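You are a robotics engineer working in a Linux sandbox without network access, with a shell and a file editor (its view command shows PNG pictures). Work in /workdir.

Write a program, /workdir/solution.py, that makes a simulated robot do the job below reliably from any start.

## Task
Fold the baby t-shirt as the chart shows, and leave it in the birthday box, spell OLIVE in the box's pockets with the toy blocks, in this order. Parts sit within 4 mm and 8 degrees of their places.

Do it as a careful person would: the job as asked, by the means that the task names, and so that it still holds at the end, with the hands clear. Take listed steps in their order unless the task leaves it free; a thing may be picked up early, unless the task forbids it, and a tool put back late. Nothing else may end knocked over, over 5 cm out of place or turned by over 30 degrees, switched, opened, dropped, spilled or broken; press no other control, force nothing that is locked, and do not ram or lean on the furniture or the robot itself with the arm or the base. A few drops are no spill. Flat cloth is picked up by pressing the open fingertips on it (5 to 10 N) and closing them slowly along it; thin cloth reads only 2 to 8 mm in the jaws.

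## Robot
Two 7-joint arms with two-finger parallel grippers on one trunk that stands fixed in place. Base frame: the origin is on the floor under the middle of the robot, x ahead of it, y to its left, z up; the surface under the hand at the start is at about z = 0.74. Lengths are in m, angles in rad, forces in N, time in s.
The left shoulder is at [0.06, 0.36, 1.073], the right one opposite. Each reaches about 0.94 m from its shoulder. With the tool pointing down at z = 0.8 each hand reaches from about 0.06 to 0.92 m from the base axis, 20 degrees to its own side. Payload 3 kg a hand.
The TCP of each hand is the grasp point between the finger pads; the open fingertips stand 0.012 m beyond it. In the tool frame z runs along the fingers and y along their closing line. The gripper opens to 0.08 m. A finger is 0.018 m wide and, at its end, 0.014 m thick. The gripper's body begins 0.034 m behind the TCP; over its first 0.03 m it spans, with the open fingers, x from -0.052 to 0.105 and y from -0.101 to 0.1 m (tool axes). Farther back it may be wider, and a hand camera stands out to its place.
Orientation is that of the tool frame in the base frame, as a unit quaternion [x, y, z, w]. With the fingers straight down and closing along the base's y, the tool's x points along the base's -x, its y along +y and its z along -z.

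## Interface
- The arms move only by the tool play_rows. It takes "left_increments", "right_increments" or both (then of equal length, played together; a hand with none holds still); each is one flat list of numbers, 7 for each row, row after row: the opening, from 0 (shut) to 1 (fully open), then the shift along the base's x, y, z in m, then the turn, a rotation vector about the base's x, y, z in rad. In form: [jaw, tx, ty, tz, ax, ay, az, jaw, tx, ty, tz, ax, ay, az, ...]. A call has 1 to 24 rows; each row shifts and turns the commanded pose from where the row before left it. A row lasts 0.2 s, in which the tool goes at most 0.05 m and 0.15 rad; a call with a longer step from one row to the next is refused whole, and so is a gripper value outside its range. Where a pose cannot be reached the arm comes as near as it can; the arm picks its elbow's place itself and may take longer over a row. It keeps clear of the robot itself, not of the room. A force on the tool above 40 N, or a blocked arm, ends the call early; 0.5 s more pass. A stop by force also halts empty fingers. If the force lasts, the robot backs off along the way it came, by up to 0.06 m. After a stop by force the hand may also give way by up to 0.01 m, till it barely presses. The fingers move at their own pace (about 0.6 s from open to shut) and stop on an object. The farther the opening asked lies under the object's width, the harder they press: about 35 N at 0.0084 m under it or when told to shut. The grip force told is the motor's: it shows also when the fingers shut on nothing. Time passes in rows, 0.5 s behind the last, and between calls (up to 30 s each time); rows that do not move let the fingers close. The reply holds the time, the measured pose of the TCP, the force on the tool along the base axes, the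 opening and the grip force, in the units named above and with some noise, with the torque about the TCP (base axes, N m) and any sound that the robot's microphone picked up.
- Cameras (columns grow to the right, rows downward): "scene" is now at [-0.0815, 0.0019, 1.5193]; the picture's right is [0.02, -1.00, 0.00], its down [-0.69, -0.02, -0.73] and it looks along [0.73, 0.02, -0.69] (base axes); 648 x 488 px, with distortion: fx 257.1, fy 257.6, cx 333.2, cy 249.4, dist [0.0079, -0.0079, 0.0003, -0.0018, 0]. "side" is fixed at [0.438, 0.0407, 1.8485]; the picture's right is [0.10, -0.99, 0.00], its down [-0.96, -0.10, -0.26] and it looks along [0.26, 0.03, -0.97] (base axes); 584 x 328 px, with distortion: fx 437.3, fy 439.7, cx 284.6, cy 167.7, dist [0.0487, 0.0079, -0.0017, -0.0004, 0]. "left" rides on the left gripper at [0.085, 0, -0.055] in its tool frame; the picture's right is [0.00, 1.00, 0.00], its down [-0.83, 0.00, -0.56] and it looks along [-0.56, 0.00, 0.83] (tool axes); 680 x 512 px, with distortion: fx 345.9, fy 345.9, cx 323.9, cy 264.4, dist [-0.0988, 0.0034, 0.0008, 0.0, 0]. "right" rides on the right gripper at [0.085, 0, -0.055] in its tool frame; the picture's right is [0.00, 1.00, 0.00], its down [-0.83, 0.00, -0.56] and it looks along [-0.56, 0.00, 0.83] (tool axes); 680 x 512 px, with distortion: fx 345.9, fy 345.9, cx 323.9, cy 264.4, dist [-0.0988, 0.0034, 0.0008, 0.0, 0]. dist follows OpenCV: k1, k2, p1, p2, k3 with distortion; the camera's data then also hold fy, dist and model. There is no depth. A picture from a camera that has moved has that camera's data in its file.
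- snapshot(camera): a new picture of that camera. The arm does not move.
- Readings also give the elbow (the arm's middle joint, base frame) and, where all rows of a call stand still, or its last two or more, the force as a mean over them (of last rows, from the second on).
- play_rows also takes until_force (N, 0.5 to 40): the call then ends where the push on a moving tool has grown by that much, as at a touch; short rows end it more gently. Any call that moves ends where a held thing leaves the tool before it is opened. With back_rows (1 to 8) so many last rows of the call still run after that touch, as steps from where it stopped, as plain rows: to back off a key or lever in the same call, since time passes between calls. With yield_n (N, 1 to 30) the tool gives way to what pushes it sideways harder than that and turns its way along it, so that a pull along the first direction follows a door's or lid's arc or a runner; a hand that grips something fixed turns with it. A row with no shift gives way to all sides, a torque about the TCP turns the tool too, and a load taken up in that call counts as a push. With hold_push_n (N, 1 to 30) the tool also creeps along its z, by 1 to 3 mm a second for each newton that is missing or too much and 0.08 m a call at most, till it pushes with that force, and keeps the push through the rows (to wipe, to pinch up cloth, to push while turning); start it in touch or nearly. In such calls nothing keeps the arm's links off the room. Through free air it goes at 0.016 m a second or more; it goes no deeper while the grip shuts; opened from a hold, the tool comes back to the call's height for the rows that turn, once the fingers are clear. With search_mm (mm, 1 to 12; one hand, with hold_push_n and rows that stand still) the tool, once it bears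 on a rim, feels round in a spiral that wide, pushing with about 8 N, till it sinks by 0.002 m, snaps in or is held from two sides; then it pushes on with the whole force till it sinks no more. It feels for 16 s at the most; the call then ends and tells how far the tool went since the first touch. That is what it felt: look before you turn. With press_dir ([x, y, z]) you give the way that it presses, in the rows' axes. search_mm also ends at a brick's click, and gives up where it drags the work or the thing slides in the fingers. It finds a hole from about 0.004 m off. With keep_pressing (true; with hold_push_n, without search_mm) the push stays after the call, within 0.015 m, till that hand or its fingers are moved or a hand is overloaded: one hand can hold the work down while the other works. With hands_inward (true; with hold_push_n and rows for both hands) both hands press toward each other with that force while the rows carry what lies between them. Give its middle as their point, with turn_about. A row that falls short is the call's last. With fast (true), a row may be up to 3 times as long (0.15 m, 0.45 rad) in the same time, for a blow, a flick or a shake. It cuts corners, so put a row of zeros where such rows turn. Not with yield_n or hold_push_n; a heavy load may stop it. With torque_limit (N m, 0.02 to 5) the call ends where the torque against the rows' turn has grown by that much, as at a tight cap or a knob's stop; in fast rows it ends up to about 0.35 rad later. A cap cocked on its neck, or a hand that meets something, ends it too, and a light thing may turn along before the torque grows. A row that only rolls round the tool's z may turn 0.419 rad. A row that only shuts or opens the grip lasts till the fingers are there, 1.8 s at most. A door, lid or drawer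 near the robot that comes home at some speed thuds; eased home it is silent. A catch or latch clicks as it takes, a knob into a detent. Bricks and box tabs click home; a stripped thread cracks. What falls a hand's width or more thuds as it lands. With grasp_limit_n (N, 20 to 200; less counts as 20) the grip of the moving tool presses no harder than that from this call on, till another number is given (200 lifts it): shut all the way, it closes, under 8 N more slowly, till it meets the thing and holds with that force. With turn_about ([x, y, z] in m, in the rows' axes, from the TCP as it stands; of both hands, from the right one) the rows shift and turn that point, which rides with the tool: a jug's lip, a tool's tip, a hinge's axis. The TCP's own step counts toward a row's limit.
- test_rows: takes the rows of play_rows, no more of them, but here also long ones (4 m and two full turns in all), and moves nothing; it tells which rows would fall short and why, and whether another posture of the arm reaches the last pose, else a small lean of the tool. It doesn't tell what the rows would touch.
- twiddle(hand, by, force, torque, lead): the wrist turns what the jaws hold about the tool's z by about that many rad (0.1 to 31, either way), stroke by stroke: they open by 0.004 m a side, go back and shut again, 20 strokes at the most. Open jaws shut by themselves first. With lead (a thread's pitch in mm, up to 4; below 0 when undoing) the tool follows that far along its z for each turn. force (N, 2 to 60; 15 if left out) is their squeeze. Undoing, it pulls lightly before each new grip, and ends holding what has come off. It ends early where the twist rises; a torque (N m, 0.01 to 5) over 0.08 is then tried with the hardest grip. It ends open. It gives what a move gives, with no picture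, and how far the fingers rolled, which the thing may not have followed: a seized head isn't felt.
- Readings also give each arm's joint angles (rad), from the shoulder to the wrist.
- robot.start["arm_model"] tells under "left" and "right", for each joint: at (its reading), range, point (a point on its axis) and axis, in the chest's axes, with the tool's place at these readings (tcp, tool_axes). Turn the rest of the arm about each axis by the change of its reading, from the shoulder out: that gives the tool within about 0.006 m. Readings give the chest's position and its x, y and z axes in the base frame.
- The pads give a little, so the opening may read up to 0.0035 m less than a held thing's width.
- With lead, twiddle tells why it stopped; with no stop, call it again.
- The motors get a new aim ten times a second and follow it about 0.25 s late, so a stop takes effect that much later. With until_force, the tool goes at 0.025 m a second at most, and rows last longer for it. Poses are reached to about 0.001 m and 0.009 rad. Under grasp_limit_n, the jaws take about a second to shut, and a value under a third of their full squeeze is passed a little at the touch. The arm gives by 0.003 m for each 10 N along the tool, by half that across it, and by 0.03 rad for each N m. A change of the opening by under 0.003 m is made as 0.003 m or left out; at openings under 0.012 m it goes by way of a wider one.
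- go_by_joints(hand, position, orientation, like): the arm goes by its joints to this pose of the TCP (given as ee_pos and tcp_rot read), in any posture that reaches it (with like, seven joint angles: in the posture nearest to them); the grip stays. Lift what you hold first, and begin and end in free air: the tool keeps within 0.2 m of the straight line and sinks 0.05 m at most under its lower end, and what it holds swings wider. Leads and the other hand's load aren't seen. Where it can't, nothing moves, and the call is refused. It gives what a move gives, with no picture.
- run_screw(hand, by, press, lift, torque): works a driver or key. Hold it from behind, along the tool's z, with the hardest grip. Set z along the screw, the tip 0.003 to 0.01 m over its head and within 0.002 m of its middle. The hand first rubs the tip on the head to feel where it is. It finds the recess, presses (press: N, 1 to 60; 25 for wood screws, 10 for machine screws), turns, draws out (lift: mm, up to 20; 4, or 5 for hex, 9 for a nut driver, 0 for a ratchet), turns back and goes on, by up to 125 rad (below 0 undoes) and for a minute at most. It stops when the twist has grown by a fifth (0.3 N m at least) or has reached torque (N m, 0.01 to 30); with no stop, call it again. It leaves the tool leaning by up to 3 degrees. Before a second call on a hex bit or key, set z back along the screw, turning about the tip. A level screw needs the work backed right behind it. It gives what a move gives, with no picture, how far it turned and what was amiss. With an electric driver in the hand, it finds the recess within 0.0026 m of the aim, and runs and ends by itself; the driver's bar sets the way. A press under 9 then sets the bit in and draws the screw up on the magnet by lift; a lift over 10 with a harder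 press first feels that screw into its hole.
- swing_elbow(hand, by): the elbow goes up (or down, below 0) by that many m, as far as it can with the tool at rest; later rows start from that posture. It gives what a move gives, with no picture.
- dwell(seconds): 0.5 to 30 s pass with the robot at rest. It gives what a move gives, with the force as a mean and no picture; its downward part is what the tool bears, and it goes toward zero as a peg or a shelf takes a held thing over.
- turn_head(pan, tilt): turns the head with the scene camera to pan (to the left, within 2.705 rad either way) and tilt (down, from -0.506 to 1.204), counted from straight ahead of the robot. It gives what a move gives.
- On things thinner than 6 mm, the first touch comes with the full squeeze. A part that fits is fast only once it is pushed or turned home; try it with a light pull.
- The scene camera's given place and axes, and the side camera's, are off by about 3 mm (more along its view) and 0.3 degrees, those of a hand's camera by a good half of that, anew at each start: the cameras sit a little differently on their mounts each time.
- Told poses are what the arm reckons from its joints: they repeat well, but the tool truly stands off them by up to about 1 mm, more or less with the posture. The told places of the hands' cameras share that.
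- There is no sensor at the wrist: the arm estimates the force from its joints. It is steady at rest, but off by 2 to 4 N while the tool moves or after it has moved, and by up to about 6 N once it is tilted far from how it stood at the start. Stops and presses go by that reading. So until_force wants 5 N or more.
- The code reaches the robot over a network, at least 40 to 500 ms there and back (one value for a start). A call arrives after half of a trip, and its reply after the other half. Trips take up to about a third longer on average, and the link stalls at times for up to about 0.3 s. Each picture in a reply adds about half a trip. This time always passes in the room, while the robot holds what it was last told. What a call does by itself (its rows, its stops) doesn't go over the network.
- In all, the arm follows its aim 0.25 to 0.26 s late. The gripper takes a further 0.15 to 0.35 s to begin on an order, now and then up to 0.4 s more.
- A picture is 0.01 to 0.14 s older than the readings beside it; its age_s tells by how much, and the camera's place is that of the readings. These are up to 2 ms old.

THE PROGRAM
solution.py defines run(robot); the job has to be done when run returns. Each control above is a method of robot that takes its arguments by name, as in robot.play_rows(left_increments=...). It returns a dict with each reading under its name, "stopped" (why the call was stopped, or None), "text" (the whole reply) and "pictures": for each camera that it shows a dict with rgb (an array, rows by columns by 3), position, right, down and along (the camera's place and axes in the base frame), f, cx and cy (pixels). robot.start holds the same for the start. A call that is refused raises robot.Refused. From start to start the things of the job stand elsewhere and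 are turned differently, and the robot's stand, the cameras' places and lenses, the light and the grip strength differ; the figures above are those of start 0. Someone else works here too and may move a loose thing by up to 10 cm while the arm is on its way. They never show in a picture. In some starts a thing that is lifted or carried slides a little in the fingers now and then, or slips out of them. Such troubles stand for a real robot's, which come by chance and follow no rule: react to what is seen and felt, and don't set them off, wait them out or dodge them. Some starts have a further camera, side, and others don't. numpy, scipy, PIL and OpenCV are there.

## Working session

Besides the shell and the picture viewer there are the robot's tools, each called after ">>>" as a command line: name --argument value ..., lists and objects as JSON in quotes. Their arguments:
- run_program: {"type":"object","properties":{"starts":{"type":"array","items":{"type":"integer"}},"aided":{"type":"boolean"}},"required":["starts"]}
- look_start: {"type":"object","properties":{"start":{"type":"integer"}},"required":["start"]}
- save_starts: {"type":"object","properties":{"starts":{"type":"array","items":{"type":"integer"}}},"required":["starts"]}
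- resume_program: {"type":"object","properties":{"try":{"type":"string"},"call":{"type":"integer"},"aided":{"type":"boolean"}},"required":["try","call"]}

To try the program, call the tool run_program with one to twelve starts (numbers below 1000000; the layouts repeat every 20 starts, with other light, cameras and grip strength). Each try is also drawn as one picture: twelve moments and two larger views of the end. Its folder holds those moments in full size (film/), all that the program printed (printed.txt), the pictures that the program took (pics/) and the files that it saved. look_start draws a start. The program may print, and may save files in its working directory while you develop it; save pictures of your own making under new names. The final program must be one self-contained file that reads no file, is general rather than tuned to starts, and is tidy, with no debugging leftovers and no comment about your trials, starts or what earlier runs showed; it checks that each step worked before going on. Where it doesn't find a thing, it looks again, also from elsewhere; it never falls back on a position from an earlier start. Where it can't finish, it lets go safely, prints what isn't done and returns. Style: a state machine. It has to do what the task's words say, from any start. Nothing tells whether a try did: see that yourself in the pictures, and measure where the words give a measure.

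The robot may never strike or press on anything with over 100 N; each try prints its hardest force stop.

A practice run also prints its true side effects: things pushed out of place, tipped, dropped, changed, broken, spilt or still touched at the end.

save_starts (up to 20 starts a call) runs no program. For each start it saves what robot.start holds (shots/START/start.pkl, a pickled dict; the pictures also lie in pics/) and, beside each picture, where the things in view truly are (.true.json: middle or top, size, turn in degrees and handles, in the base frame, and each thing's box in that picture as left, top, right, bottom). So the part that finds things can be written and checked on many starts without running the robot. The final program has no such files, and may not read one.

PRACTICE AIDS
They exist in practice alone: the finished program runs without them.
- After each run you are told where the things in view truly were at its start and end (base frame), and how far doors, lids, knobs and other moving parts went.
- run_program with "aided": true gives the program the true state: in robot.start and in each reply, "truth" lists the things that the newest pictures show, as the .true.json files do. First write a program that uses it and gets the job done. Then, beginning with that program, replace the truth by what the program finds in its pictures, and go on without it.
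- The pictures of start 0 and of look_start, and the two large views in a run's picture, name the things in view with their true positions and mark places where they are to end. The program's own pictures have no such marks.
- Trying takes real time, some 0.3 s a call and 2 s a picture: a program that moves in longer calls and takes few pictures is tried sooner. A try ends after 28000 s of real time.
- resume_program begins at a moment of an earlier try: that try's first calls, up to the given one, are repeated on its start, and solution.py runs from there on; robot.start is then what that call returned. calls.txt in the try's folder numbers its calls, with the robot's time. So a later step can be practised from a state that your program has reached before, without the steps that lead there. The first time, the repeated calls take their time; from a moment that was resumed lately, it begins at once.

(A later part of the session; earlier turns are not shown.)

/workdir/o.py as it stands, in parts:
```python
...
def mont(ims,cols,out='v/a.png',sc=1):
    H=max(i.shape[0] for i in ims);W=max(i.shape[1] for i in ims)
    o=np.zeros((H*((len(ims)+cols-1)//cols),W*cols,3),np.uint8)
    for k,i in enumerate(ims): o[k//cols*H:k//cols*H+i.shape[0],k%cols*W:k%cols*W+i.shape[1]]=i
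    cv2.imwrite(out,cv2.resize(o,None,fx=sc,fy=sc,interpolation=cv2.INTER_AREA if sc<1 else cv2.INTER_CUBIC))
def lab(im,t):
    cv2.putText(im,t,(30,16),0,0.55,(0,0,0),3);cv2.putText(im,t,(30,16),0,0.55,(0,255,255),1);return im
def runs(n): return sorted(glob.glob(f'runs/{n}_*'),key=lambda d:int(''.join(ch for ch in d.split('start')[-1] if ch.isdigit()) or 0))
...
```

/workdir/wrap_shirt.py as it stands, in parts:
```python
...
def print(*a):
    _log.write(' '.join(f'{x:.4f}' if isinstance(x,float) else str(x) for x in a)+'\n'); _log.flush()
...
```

>>> run_program --starts '[68,61,63,65,66,67,71,72,73,88,149]' --aided false

```text
start 68: the program ran to its end; ended at 799 s after 445 calls; force stops 0; side effects: none; picture: runs/044_start68/film.png
truly, at the start (base frame, m): birthday box top [0.69, -0.3, 0.744], turned -90.0 degrees; baby t-shirt middle [0.769, 0.097, 0.761], its own corners (two of the hem, then the upper outer ends) [[0.739, 0.002, 0.742], [0.781, 0.033, 0.762], [0.884, 0.055, 0.743], [0.702, 0.171, 0.741]], the middle of its top edge [0.86, 0.099, 0.748], 27% lying open; red toy block middle [0.715, 0.296, 0.756], turned -51.0 degrees; orange toy block middle [0.708, 0.357, 0.756], turned -93.0 degrees; green toy block middle [0.867, 0.342, 0.756], turned -102.0 degrees; blue toy block middle [0.857, 0.442, 0.756], turned -43.0 degrees; purple toy block middle [0.79, 0.461, 0.756], turned -96.0 degrees; birthday box middle [0.725, -0.3, 0.757], turned -90.0 degrees
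truly, at the end (base frame, m): birthday box top [0.69, -0.3, 0.744], turned -90.0 degrees; baby t-shirt middle [0.69, -0.313, 0.756], its own corners (two of the hem, then the upper outer ends) [[0.676, -0.232, 0.755], [0.705, -0.233, 0.755], [0.67, -0.325, 0.753], [0.716, -0.327, 0.761]], the middle of its top edge [0.689, -0.222, 0.755], 26% lying open; red toy block middle [0.84, -0.203, 0.779], turned -90.0 degrees; orange toy block middle [0.841, -0.251, 0.779], turned -90.0 degrees; green toy block middle [0.84, -0.3, 0.779], turned -90.0 degrees; blue toy block middle [0.841, -0.349, 0.779], turned -90.0 degrees; purple toy block middle [0.841, -0.398, 0.779], turned -90.0 degrees; birthday box middle [0.725, -0.3, 0.757], turned -90.0 degrees
0 s: open_heap
24 s: spread
34 s: turn_shirt
52 s: spread
62 s: turn_shirt
82 s: spread
102 s: draw_in
113 s: draw_in
128 s: check_strip
130 s: turn_strip
139 s: turn_strip
159 s: turn_packet
179 s: turn_packet
198 s: smooth
217 s: check
    The packet is 14.8 cm wide and 17.6 cm long.
222 s: survey
234 s: choose
234 s: fetch
254 s: choose
254 s: insert
274 s: choose
274 s: fetch
    stopped in row 2 (left hand): the held thing left the tool; the commanded pose is now the measured one
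288 s: survey
310 s: choose
310 s: fetch
330 s: choose
330 s: roll
379 s: survey
393 s: choose
393 s: insert
    stopped in row 2 (right hand): the held thing left the tool; the commanded pose is now the measured one
406 s: survey
427 s: choose
427 s: roll
    the jaws did not shut on a block
456 s: survey
480 s: choose
480 s: roll
519 s: survey
533 s: choose
533 s: insert
554 s: choose
554 s: fetch
573 s: choose
573 s: insert
596 s: choose
596 s: fetch
    stopped in row 2 (left hand): the held thing left the tool; the commanded pose is now the measured one
611 s: survey
621 s: choose
621 s: fetch
    stopped in row 6 (left hand): the held thing left the tool; the commanded pose is now the measured one
639 s: survey
658 s: choose
658 s: fetch
674 s: choose
674 s: roll
724 s: survey
734 s: choose
734 s: insert
754 s: choose
754 s: fetch
771 s: choose
771 s: insert
790 s: choose
790 s: survey
    The packet is 14.8 cm wide and 17.6 cm long.
Done.

start 61: the program ran to its end; ended at 658 s after 320 calls; force stops 0; side effects: none; picture: runs/044_start61/film.png
truly, at the start (base frame, m): birthday box top [0.69, -0.3, 0.744], turned -90.0 degrees; baby t-shirt middle [0.769, 0.097, 0.761], its own corners (two of the hem, then the upper outer ends) [[0.739, 0.002, 0.742], [0.781, 0.033, 0.762], [0.884, 0.055, 0.743], [0.702, 0.171, 0.741]], the middle of its top edge [0.86, 0.099, 0.748], 27% lying open; red toy block middle [0.809, 0.44, 0.756], turned -116.0 degrees; orange toy block middle [0.739, 0.314, 0.756], turned -159.0 degrees; green toy block middle [0.874, 0.474, 0.756], turned -92.0 degrees; blue toy block middle [0.812, 0.368, 0.756], turned -36.0 degrees; purple toy block middle [0.615, 0.444, 0.756], turned -104.0 degrees
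truly, at the end (base frame, m): birthday box top [0.69, -0.3, 0.744], turned -90.0 degrees; baby t-shirt middle [0.692, -0.316, 0.755], its own corners (two of the hem, then the upper outer ends) [[0.689, -0.241, 0.758], [0.725, -0.232, 0.755], [0.649, -0.326, 0.753], [0.728, -0.305, 0.757]], the middle of its top edge [0.693, -0.222, 0.749], 28% lying open; red toy block middle [0.84, -0.202, 0.779], turned 89.0 degrees; orange toy block middle [0.842, -0.251, 0.779], turned -90.0 degrees; green toy block middle [0.841, -0.3, 0.779], turned -91.0 degrees; blue toy block middle [0.841, -0.349, 0.779], turned -90.0 degrees; purple toy block middle [0.841, -0.398, 0.779], turned -91.0 degrees; birthday box middle [0.725, -0.3, 0.757], turned -90.0 degrees
0 s: open_heap
47 s: spread
60 s: turn_shirt
80 s: spread
90 s: turn_shirt
109 s: spread
129 s: draw_in
141 s: draw_in
160 s: check_strip
163 s: turn_strip
173 s: turn_strip
194 s: turn_packet
215 s: turn_packet
234 s: smooth
258 s: check
    The packet is 14.8 cm wide and 18.3 cm long.
263 s: survey
278 s: choose
278 s: fetch
    stopped in row 2 (left hand): the held thing left the tool; the commanded pose is now the measured one
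295 s: survey
323 s: choose
323 s: fetch
344 s: choose
344 s: roll
385 s: survey
403 s: choose
403 s: insert
427 s: choose
427 s: fetch
    the jaws did not shut on a block
441 s: survey
455 s: choose
455 s: fetch
    stopped in row 9 (left hand): the held thing left the tool; the commanded pose is now the measured one
475 s: survey
490 s: choose
490 s: insert
514 s: choose
514 s: fetch
536 s: choose
536 s: insert
560 s: choose
560 s: fetch
579 s: choose
579 s: insert
604 s: choose
604 s: fetch
623 s: choose
623 s: insert
647 s: choose
647 s: survey
    The packet is 14.8 cm wide and 18.3 cm long.
Done.

start 63: the program ran to its end; ended at 631 s after 318 calls; force stops 0; side effects: none; picture: runs/044_start63/film.png
truly, at the start (base frame, m): birthday box top [0.69, -0.3, 0.744], turned -90.0 degrees; baby t-shirt middle [0.769, 0.097, 0.761], its own corners (two of the hem, then the upper outer ends) [[0.739, 0.002, 0.742], [0.781, 0.033, 0.762], [0.884, 0.055, 0.743], [0.702, 0.171, 0.741]], the middle of its top edge [0.86, 0.099, 0.748], 27% lying open; red toy block middle [0.702, 0.294, 0.756], turned -90.0 degrees; orange toy block middle [0.568, 0.457, 0.756], turned -143.0 degrees; green toy block middle [0.865, 0.318, 0.756], turned -85.0 degrees; blue toy block middle [0.753, 0.294, 0.756], turned -72.0 degrees; purple toy block middle [0.754, 0.365, 0.756], turned -99.0 degrees; birthday box middle [0.725, -0.3, 0.757], turned -90.0 degrees
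truly, at the end (base frame, m): birthday box top [0.691, -0.298, 0.744], turned -90.0 degrees; baby t-shirt middle [0.688, -0.313, 0.756], its own corners (two of the hem, then the upper outer ends) [[0.678, -0.233, 0.753], [0.712, -0.229, 0.754], [0.647, -0.319, 0.757], [0.702, -0.308, 0.755]], the middle of its top edge [0.682, -0.222, 0.75], 27% lying open; red toy block middle [0.843, -0.201, 0.779], turned -90.0 degrees; orange toy block middle [0.843, -0.25, 0.779], turned -90.0 degrees; green toy block middle [0.843, -0.299, 0.779], turned -90.0 degrees; blue toy block middle [0.842, -0.347, 0.779], turned -91.0 degrees; purple toy block middle [0.842, -0.397, 0.779], turned -90.0 degrees; birthday box middle [0.726, -0.298, 0.757], turned -90.0 degrees
0 s: open_heap
30 s: spread
40 s: turn_shirt
60 s: spread
72 s: turn_shirt
89 s: spread
109 s: draw_in
120 s: draw_in
138 s: check_strip
141 s: turn_strip
151 s: turn_strip
171 s: turn_packet
192 s: turn_packet
220 s: smooth
240 s: check
    The packet is 14.3 cm wide and 18.2 cm long.
245 s: survey
258 s: choose
258 s: fetch
278 s: choose
278 s: insert
299 s: choose
299 s: fetch
319 s: choose
319 s: insert
    stopped in row 2 (right hand): the held thing left the tool; the commanded pose is now the measured one
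335 s: survey
359 s: choose
359 s: roll
420 s: survey
433 s: choose
433 s: insert
453 s: choose
453 s: fetch
473 s: choose
473 s: insert
499 s: choose
499 s: fetch
518 s: choose
518 s: insert
    the jaws did not shut on a block
533 s: survey
542 s: choose
542 s: insert
564 s: choose
564 s: fetch
581 s: choose
581 s: insert
622 s: choose
622 s: survey
    The packet is 14.4 cm wide and 18.0 cm long.
Done.

start 65: the program ran to its end; ended at 510 s after 279 calls; force stops 0; side effects: none; picture: runs/044_start65/film.png
truly, at the start (base frame, m): birthday box top [0.69, -0.3, 0.744], turned -90.0 degrees; baby t-shirt middle [0.769, 0.097, 0.761], its own corners (two of the hem, then the upper outer ends) [[0.739, 0.002, 0.742], [0.781, 0.033, 0.762], [0.884, 0.055, 0.743], [0.702, 0.171, 0.741]], the middle of its top edge [0.86, 0.099, 0.748], 27% lying open; red toy block middle [0.927, 0.3, 0.756], turned -120.0 degrees; orange toy block middle [0.6, 0.441, 0.756], turned -102.0 degrees; green toy block middle [0.824, 0.295, 0.756], turned -95.0 degrees; blue toy block middle [0.643, 0.323, 0.756], turned -51.0 degrees; purple toy block middle [0.757, 0.379, 0.756], turned -141.0 degrees
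truly, at the end (base frame, m): birthday box top [0.69, -0.3, 0.744], turned -90.0 degrees; baby t-shirt middle [0.698, -0.316, 0.756], its own corners (two of the hem, then the upper outer ends) [[0.679, -0.228, 0.753], [0.738, -0.237, 0.755], [0.672, -0.319, 0.752], [0.707, -0.329, 0.76]], the middle of its top edge [0.702, -0.223, 0.752], 28% lying open; red toy block middle [0.84, -0.203, 0.779], turned -90.0 degrees; orange toy block middle [0.841, -0.251, 0.779], turned -90.0 degrees; green toy block middle [0.841, -0.3, 0.779], turned -90.0 degrees; blue toy block middle [0.841, -0.349, 0.779], turned -90.0 degrees; purple toy block middle [0.841, -0.397, 0.779], turned -90.0 degrees; birthday box middle [0.725, -0.3, 0.757], turned -90.0 degrees
0 s: open_heap
29 s: spread
40 s: turn_shirt
71 s: spread
82 s: turn_shirt
116 s: spread
139 s: draw_in
148 s: draw_in
164 s: check_strip
166 s: turn_strip
176 s: turn_strip
195 s: turn_packet
216 s: turn_packet
230 s: turn_packet
244 s: turn_packet
261 s: smooth
281 s: check
    The packet is 15.0 cm wide and 18.3 cm long.
286 s: survey
299 s: choose
299 s: fetch
319 s: choose
319 s: fetch
336 s: choose
336 s: insert
360 s: choose
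360 s: fetch
379 s: choose
379 s: insert
400 s: choose
400 s: insert
419 s: choose
419 s: fetch
439 s: choose
439 s: insert
459 s: choose
459 s: fetch
478 s: choose
478 s: insert
500 s: choose
500 s: survey
    The packet is 15.0 cm wide and 18.2 cm long.
Done.

start 66: the program ran to its end; ended at 434 s after 252 calls; force stops 0; side effects: none; picture: runs/044_start66/film.png
truly, at the start (base frame, m): birthday box top [0.69, -0.3, 0.744], turned -90.0 degrees; baby t-shirt middle [0.769, 0.098, 0.761], its own corners (two of the hem, then the upper outer ends) [[0.739, 0.003, 0.742], [0.78, 0.033, 0.762], [0.884, 0.055, 0.743], [0.702, 0.172, 0.741]], the middle of its top edge [0.86, 0.1, 0.748], 27% lying open; red toy block middle [0.762, 0.28, 0.756], turned -82.0 degrees; orange toy block middle [0.587, 0.352, 0.756], turned -96.0 degrees; green toy block middle [0.85, 0.3, 0.756], turned -49.0 degrees; blue toy block middle [0.7, 0.328, 0.756], turned -46.0 degrees; purple toy block middle [0.751, 0.391, 0.756], turned -112.0 degrees; birthday box middle [0.725, -0.3, 0.757], turned -90.0 degrees
truly, at the end (base frame, m): birthday box top [0.69, -0.3, 0.744], turned -90.0 degrees; baby t-shirt middle [0.691, -0.309, 0.756], its own corners (two of the hem, then the upper outer ends) [[0.678, -0.231, 0.757], [0.729, -0.227, 0.752], [0.648, -0.316, 0.753], [0.722, -0.305, 0.757]], the middle of its top edge [0.687, -0.218, 0.749], 27% lying open; red toy block middle [0.841, -0.203, 0.779], turned -90.0 degrees; orange toy block middle [0.842, -0.251, 0.779], turned -90.0 degrees; green toy block middle [0.841, -0.3, 0.779], turned -90.0 degrees; blue toy block middle [0.841, -0.35, 0.779], turned -90.0 degrees; purple toy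 block middle [0.841, -0.398, 0.779], turned -90.0 degrees; birthday box middle [0.725, -0.3, 0.757], turned -90.0 degrees
0 s: open_heap
19 s: spread
30 s: turn_shirt
48 s: spread
59 s: turn_shirt
77 s: spread
95 s: draw_in
104 s: draw_in
117 s: check_strip
120 s: turn_strip
130 s: turn_strip
149 s: turn_packet
168 s: turn_packet
185 s: smooth
205 s: check
    The packet is 15.1 cm wide and 17.9 cm long.
210 s: survey
222 s: choose
222 s: fetch
242 s: choose
242 s: insert
262 s: choose
262 s: fetch
281 s: choose
281 s: insert
303 s: choose
303 s: fetch
322 s: choose
322 s: insert
330 s: choose
330 s: insert
347 s: choose
347 s: fetch
364 s: choose
364 s: insert
387 s: choose
387 s: fetch
405 s: choose
405 s: insert
425 s: choose
425 s: survey
    The packet is 15.1 cm wide and 18.0 cm long.
Done.

start 67: the program ran to its end; ended at 713 s after 348 calls; force stops 0; side effects: none; picture: runs/044_start67/film.png
truly, at the start (base frame, m): birthday box top [0.69, -0.3, 0.744], turned -90.0 degrees; baby t-shirt middle [0.769, 0.097, 0.761], its own corners (two of the hem, then the upper outer ends) [[0.739, 0.002, 0.742], [0.781, 0.033, 0.762], [0.884, 0.055, 0.743], [0.702, 0.171, 0.741]], the middle of its top edge [0.86, 0.099, 0.748], 27% lying open; red toy block middle [0.783, 0.332, 0.756], turned -98.0 degrees; orange toy block middle [0.676, 0.31, 0.756], turned -118.0 degrees; green toy block middle [0.886, 0.319, 0.756], turned -59.0 degrees; blue toy block middle [0.848, 0.444, 0.756], turned -60.0 degrees; purple toy block middle [0.59, 0.318, 0.756], turned -73.0 degrees; birthday box middle [0.725, -0.3, 0.757], turned -90.0 degrees
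truly, at the end (base frame, m): birthday box top [0.69, -0.3, 0.744], turned -90.0 degrees; baby t-shirt middle [0.687, -0.316, 0.755], its own corners (two of the hem, then the upper outer ends) [[0.673, -0.235, 0.754], [0.718, -0.231, 0.754], [0.639, -0.314, 0.753], [0.712, -0.313, 0.756]], the middle of its top edge [0.685, -0.223, 0.751], 28% lying open; red toy block middle [0.841, -0.203, 0.779], turned -90.0 degrees; orange toy block middle [0.841, -0.251, 0.779], turned -91.0 degrees; green toy block middle [0.841, -0.301, 0.779], turned -90.0 degrees; blue toy block middle [0.841, -0.35, 0.779], turned -91.0 degrees; purple toy block middle [0.84, -0.398, 0.779], turned -90.0 degrees; birthday box middle [0.725, -0.3, 0.757], turned -90.0 degrees
0 s: open_heap
29 s: spread
40 s: turn_shirt
65 s: spread
78 s: turn_shirt
104 s: spread
122 s: draw_in
135 s: draw_in
150 s: check_strip
152 s: turn_strip
163 s: turn_strip
186 s: turn_packet
207 s: turn_packet
236 s: smooth
260 s: check
    The packet is 14.6 cm wide and 18.1 cm long.
266 s: survey
282 s: choose
282 s: fetch
306 s: choose
306 s: insert
330 s: choose
330 s: fetch
350 s: choose
350 s: insert
378 s: choose
378 s: fetch
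401 s: choose
401 s: insert
409 s: choose
409 s: insert
429 s: choose
429 s: fetch
    stopped in row 2 (left hand): the held thing left the tool; the commanded pose is now the measured one
446 s: survey
470 s: choose
470 s: fetch
491 s: choose
491 s: roll
    stopped in row 13 (right hand): the held thing left the tool; the commanded pose is now the measured one
516 s: survey
531 s: choose
531 s: roll
596 s: survey
608 s: choose
608 s: fetch
633 s: choose
633 s: insert
657 s: choose
657 s: fetch
677 s: choose
677 s: insert
701 s: choose
701 s: survey
    The packet is 14.7 cm wide and 18.1 cm long.
Done.

start 71: the program ran to its end; ended at 735 s after 391 calls; force stops 0; side effects: none; picture: runs/044_start71/film.png
truly, at the start (base frame, m): birthday box top [0.69, -0.3, 0.744], turned -90.0 degrees; baby t-shirt middle [0.769, 0.097, 0.761], its own corners (two of the hem, then the upper outer ends) [[0.739, 0.002, 0.742], [0.781, 0.033, 0.762], [0.884, 0.055, 0.743], [0.702, 0.171, 0.741]], the middle of its top edge [0.86, 0.099, 0.748], 27% lying open; red toy block middle [0.737, 0.351, 0.756], turned -97.0 degrees; orange toy block middle [0.587, 0.418, 0.756], turned -150.0 degrees; green toy block middle [0.819, 0.34, 0.756], turned -93.0 degrees; blue toy block middle [0.851, 0.45, 0.756], turned -69.0 degrees; purple toy block middle [0.686, 0.291, 0.756], turned -140.0 degrees; birthday box middle [0.725, -0.3, 0.757], turned -90.0 degrees
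truly, at the end (base frame, m): birthday box top [0.69, -0.3, 0.744], turned -90.0 degrees; baby t-shirt middle [0.694, -0.314, 0.756], its own corners (two of the hem, then the upper outer ends) [[0.686, -0.23, 0.753], [0.729, -0.235, 0.754], [0.665, -0.32, 0.753], [0.738, -0.316, 0.757]], the middle of its top edge [0.689, -0.221, 0.75], 28% lying open; red toy block middle [0.841, -0.202, 0.779], turned 90.0 degrees; orange toy block middle [0.842, -0.251, 0.779], turned -90.0 degrees; green toy block middle [0.841, -0.301, 0.779], turned -90.0 degrees; blue toy block middle [0.841, -0.349, 0.779], turned -90.0 degrees; purple toy block middle [0.841, -0.399, 0.779], turned -91.0 degrees; birthday box middle [0.725, -0.3, 0.757], turned -90.0 degrees
0 s: open_heap
24 s: spread
35 s: turn_shirt
63 s: spread
75 s: turn_shirt
94 s: spread
109 s: draw_in
119 s: draw_in
132 s: check_strip
    Folding anew: the strip is not as wide as it should be.
135 s: turn_shirt
144 s: turn_shirt
162 s: spread
173 s: turn_shirt
190 s: spread
199 s: turn_shirt
217 s: spread
228 s: turn_shirt
244 s: spread
262 s: draw_in
272 s: draw_in
286 s: check_strip
288 s: turn_strip
297 s: turn_strip
316 s: turn_packet
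335 s: turn_packet
362 s: smooth
383 s: check
393 s: check
402 s: check
    The packet is 15.4 cm wide and 18.3 cm long.
405 s: survey
418 s: choose
418 s: fetch
    stopped in row 10 (left hand): the held thing left the tool; the commanded pose is now the measured one
436 s: survey
463 s: choose
463 s: roll
507 s: survey
522 s: choose
522 s: insert
543 s: choose
543 s: fetch
    the jaws did not shut on a block
555 s: survey
566 s: choose
566 s: fetch
587 s: choose
587 s: insert
609 s: choose
609 s: fetch
627 s: choose
627 s: insert
646 s: choose
646 s: fetch
666 s: choose
666 s: insert
689 s: choose
689 s: fetch
706 s: choose
706 s: insert
726 s: choose
726 s: survey
    The packet is 15.3 cm wide and 18.2 cm long.
Done.

start 72: the program ran to its end; ended at 648 s after 318 calls; force stops 0; side effects: none; picture: runs/044_start72/film.png
truly, at the start (base frame, m): birthday box top [0.69, -0.3, 0.744], turned -90.0 degrees; baby t-shirt middle [0.769, 0.098, 0.761], its own corners (two of the hem, then the upper outer ends) [[0.739, 0.003, 0.742], [0.78, 0.033, 0.762], [0.884, 0.055, 0.743], [0.702, 0.172, 0.741]], the middle of its top edge [0.86, 0.1, 0.748], 27% lying open; red toy block middle [0.807, 0.37, 0.756], turned -69.0 degrees; orange toy block middle [0.592, 0.398, 0.756], turned -113.0 degrees; green toy block middle [0.919, 0.441, 0.756], turned -86.0 degrees; blue toy block middle [0.714, 0.345, 0.756], turned -47.0 degrees; purple toy block middle [0.803, 0.289, 0.756], turned -76.0 degrees; birthday box middle [0.725, -0.3, 0.757], turned -90.0 degrees
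truly, at the end (base frame, m): birthday box top [0.69, -0.3, 0.744], turned -90.0 degrees; baby t-shirt middle [0.688, -0.31, 0.756], its own corners (two of the hem, then the upper outer ends) [[0.678, -0.233, 0.758], [0.728, -0.226, 0.755], [0.652, -0.31, 0.755], [0.696, -0.315, 0.753]], the middle of its top edge [0.693, -0.217, 0.748], 28% lying open; red toy block middle [0.84, -0.202, 0.779], turned -90.0 degrees; orange toy block middle [0.841, -0.251, 0.779], turned -90.0 degrees; green toy block middle [0.841, -0.3, 0.779], turned -90.0 degrees; blue toy block middle [0.841, -0.349, 0.779], turned -90.0 degrees; purple toy block middle [0.84, -0.397, 0.779], turned -90.0 degrees; birthday box middle [0.725, -0.3, 0.757], turned -90.0 degrees
0 s: open_heap
19 s: spread
31 s: turn_shirt
50 s: spread
60 s: turn_shirt
80 s: spread
102 s: draw_in
113 s: draw_in
126 s: check_strip
    Folding anew: the collar is not in the middle.
129 s: turn_shirt
153 s: spread
156 s: untangle
182 s: spread
193 s: turn_shirt
211 s: spread
223 s: turn_shirt
242 s: spread
266 s: draw_in
279 s: draw_in
298 s: check_strip
300 s: turn_strip
311 s: turn_strip
333 s: turn_packet
354 s: turn_packet
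372 s: smooth
395 s: check
    The packet is 15.1 cm wide and 18.3 cm long.
400 s: survey
414 s: choose
414 s: fetch
438 s: choose
438 s: insert
460 s: choose
460 s: fetch
479 s: choose
479 s: insert
503 s: choose
503 s: fetch
524 s: choose
524 s: insert
549 s: choose
549 s: fetch
568 s: choose
568 s: insert
593 s: choose
593 s: fetch
613 s: choose
613 s: insert
637 s: choose
637 s: survey
    The packet is 15.2 cm wide and 18.3 cm long.
Done.

start 73: the program ran to its end; ended at 553 s after 255 calls; force stops 0; side effects: none; picture: runs/044_start73/film.png
truly, at the start (base frame, m): birthday box top [0.69, -0.3, 0.744], turned -90.0 degrees; baby t-shirt middle [0.769, 0.098, 0.761], its own corners (two of the hem, then the upper outer ends) [[0.739, 0.003, 0.742], [0.78, 0.033, 0.762], [0.884, 0.055, 0.743], [0.702, 0.172, 0.741]], the middle of its top edge [0.86, 0.1, 0.748], 27% lying open; red toy block middle [0.89, 0.35, 0.756], turned -94.0 degrees; orange toy block middle [0.586, 0.448, 0.756], turned -112.0 degrees; green toy block middle [0.813, 0.473, 0.756], turned -34.0 degrees; blue toy block middle [0.794, 0.352, 0.756], turned -23.0 degrees; purple toy block middle [0.638, 0.319, 0.756], turned -67.0 degrees
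truly, at the end (base frame, m): birthday box top [0.69, -0.3, 0.744], turned -90.0 degrees; baby t-shirt middle [0.683, -0.316, 0.756], its own corners (two of the hem, then the upper outer ends) [[0.668, -0.245, 0.759], [0.709, -0.234, 0.755], [0.642, -0.321, 0.753], [0.707, -0.306, 0.756]], the middle of its top edge [0.685, -0.225, 0.746], 27% lying open; red toy block middle [0.84, -0.202, 0.779], turned -90.0 degrees; orange toy block middle [0.841, -0.25, 0.779], turned -90.0 degrees; green toy block middle [0.841, -0.299, 0.779], turned -90.0 degrees; blue toy block middle [0.841, -0.35, 0.779], turned -90.0 degrees; purple toy block middle [0.841, -0.397, 0.779], turned -90.0 degrees; birthday box middle [0.725, -0.3, 0.757], turned -90.0 degrees
0 s: open_heap
34 s: spread
47 s: turn_shirt
73 s: spread
85 s: turn_shirt
111 s: spread
128 s: draw_in
140 s: draw_in
161 s: check_strip
163 s: turn_strip
175 s: turn_strip
197 s: turn_packet
221 s: turn_packet
248 s: smooth
274 s: check
    The packet is 14.7 cm wide and 18.1 cm long.
279 s: survey
294 s: choose
294 s: fetch
323 s: choose
323 s: insert
351 s: choose
351 s: fetch
374 s: choose
374 s: insert
400 s: choose
400 s: fetch
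420 s: choose
420 s: insert
447 s: choose
447 s: fetch
468 s: choose
468 s: insert
495 s: choose
495 s: fetch
516 s: choose
516 s: insert
541 s: choose
541 s: survey
    The packet is 14.7 cm wide and 18.0 cm long.
Done.

start 88: the program ran to its end; ended at 561 s after 301 calls; force stops 0; side effects: none; picture: runs/044_start88/film.png
truly, at the start (base frame, m): birthday box top [0.69, -0.3, 0.744], turned -90.0 degrees; baby t-shirt middle [0.769, 0.098, 0.761], its own corners (two of the hem, then the upper outer ends) [[0.739, 0.003, 0.742], [0.78, 0.033, 0.762], [0.884, 0.055, 0.743], [0.702, 0.172, 0.741]], the middle of its top edge [0.86, 0.1, 0.748], 27% lying open; red toy block middle [0.715, 0.296, 0.756], turned -51.0 degrees; orange toy block middle [0.707, 0.357, 0.756], turned -93.0 degrees; green toy block middle [0.867, 0.343, 0.756], turned -102.0 degrees; blue toy block middle [0.857, 0.443, 0.756], turned -43.0 degrees; purple toy block middle [0.79, 0.461, 0.756], turned -96.0 degrees
truly, at the end (base frame, m): birthday box top [0.69, -0.3, 0.744], turned -90.0 degrees; baby t-shirt middle [0.693, -0.306, 0.757], its own corners (two of the hem, then the upper outer ends) [[0.664, -0.222, 0.756], [0.739, -0.234, 0.754], [0.642, -0.303, 0.753], [0.711, -0.303, 0.758]], the middle of its top edge [0.705, -0.217, 0.746], 27% lying open; red toy block middle [0.841, -0.202, 0.779], turned -90.0 degrees; orange toy block middle [0.841, -0.25, 0.779], turned -90.0 degrees; green toy block middle [0.841, -0.301, 0.779], turned -90.0 degrees; blue toy block middle [0.841, -0.349, 0.779], turned -90.0 degrees; purple toy block middle [0.842, -0.397, 0.779], turned -91.0 degrees; birthday box middle [0.725, -0.3, 0.757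], turned -90.0 degrees
0 s: open_heap
24 s: spread
35 s: turn_shirt
54 s: spread
64 s: turn_shirt
87 s: spread
98 s: turn_shirt
116 s: spread
126 s: turn_shirt
145 s: spread
161 s: draw_in
171 s: draw_in
188 s: check_strip
191 s: turn_strip
202 s: turn_strip
221 s: turn_packet
240 s: turn_packet
262 s: smooth
284 s: check
    The packet is 14.4 cm wide and 18.1 cm long.
289 s: survey
302 s: choose
302 s: fetch
321 s: choose
321 s: insert
    the jaws did not shut on a block
334 s: survey
354 s: choose
354 s: insert
374 s: choose
374 s: fetch
393 s: choose
393 s: insert
412 s: choose
412 s: fetch
    stopped in row 9 (left hand): the held thing left the tool; the commanded pose is now the measured one
431 s: survey
443 s: choose
443 s: insert
466 s: choose
466 s: fetch
487 s: choose
487 s: insert
495 s: choose
495 s: insert
513 s: choose
513 s: fetch
530 s: choose
530 s: insert
551 s: choose
551 s: survey
    The packet is 14.5 cm wide and 18.1 cm long.
Done.

start 149: the program ran to its end; ended at 479 s after 248 calls; force stops 0; side effects: none; picture: runs/044_start149/film.png
truly, at the start (base frame, m): birthday box top [0.69, -0.5, 0.744], turned -90.0 degrees; baby t-shirt middle [0.769, -0.103, 0.761], its own corners (two of the hem, then the upper outer ends) [[0.739, -0.198, 0.742], [0.78, -0.167, 0.762], [0.884, -0.145, 0.743], [0.702, -0.029, 0.741]], the middle of its top edge [0.86, -0.101, 0.748], 27% lying open; red toy block middle [0.75, 0.15, 0.756], turned -89.0 degrees; orange toy block middle [0.593, 0.129, 0.756], turned -155.0 degrees; green toy block middle [0.827, 0.268, 0.756], turned -83.0 degrees; blue toy block middle [0.693, 0.092, 0.756], turned -37.0 degrees; purple toy block middle [0.675, 0.244, 0.756], turned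 -118.0 degrees
truly, at the end (base frame, m): birthday box top [0.69, -0.5, 0.744], turned -90.0 degrees; baby t-shirt middle [0.686, -0.513, 0.757], its own corners (two of the hem, then the upper outer ends) [[0.671, -0.44, 0.756], [0.7, -0.435, 0.756], [0.663, -0.516, 0.752], [0.674, -0.546, 0.758]], the middle of its top edge [0.687, -0.421, 0.746], 27% lying open; red toy block middle [0.841, -0.403, 0.779], turned -90.0 degrees; orange toy block middle [0.84, -0.451, 0.779], turned -90.0 degrees; green toy block middle [0.84, -0.501, 0.779], turned -90.0 degrees; blue toy block middle [0.841, -0.549, 0.779], turned -88.0 degrees; purple toy block middle [0.841, -0.598, 0.779], turned -90.0 degrees; birthday box middle [0.725, -0.5, 0.757], turned -90.0 degrees
0 s: open_heap
24 s: spread
36 s: turn_shirt
57 s: spread
69 s: turn_shirt
92 s: spread
116 s: draw_in
128 s: draw_in
147 s: check_strip
149 s: turn_strip
159 s: turn_strip
184 s: turn_packet
206 s: turn_packet
224 s: smooth
246 s: check
    The packet is 14.3 cm wide and 17.8 cm long.
251 s: survey
264 s: choose
264 s: fetch
285 s: choose
285 s: insert
309 s: choose
309 s: insert
332 s: choose
332 s: fetch
    the jaws did not shut on a block
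346 s: survey
357 s: choose
357 s: fetch
376 s: choose
376 s: insert
401 s: choose
401 s: insert
423 s: choose
423 s: fetch
443 s: choose
443 s: insert
468 s: choose
468 s: survey
    The packet is 14.3 cm wide and 17.8 cm long.
Done.
```

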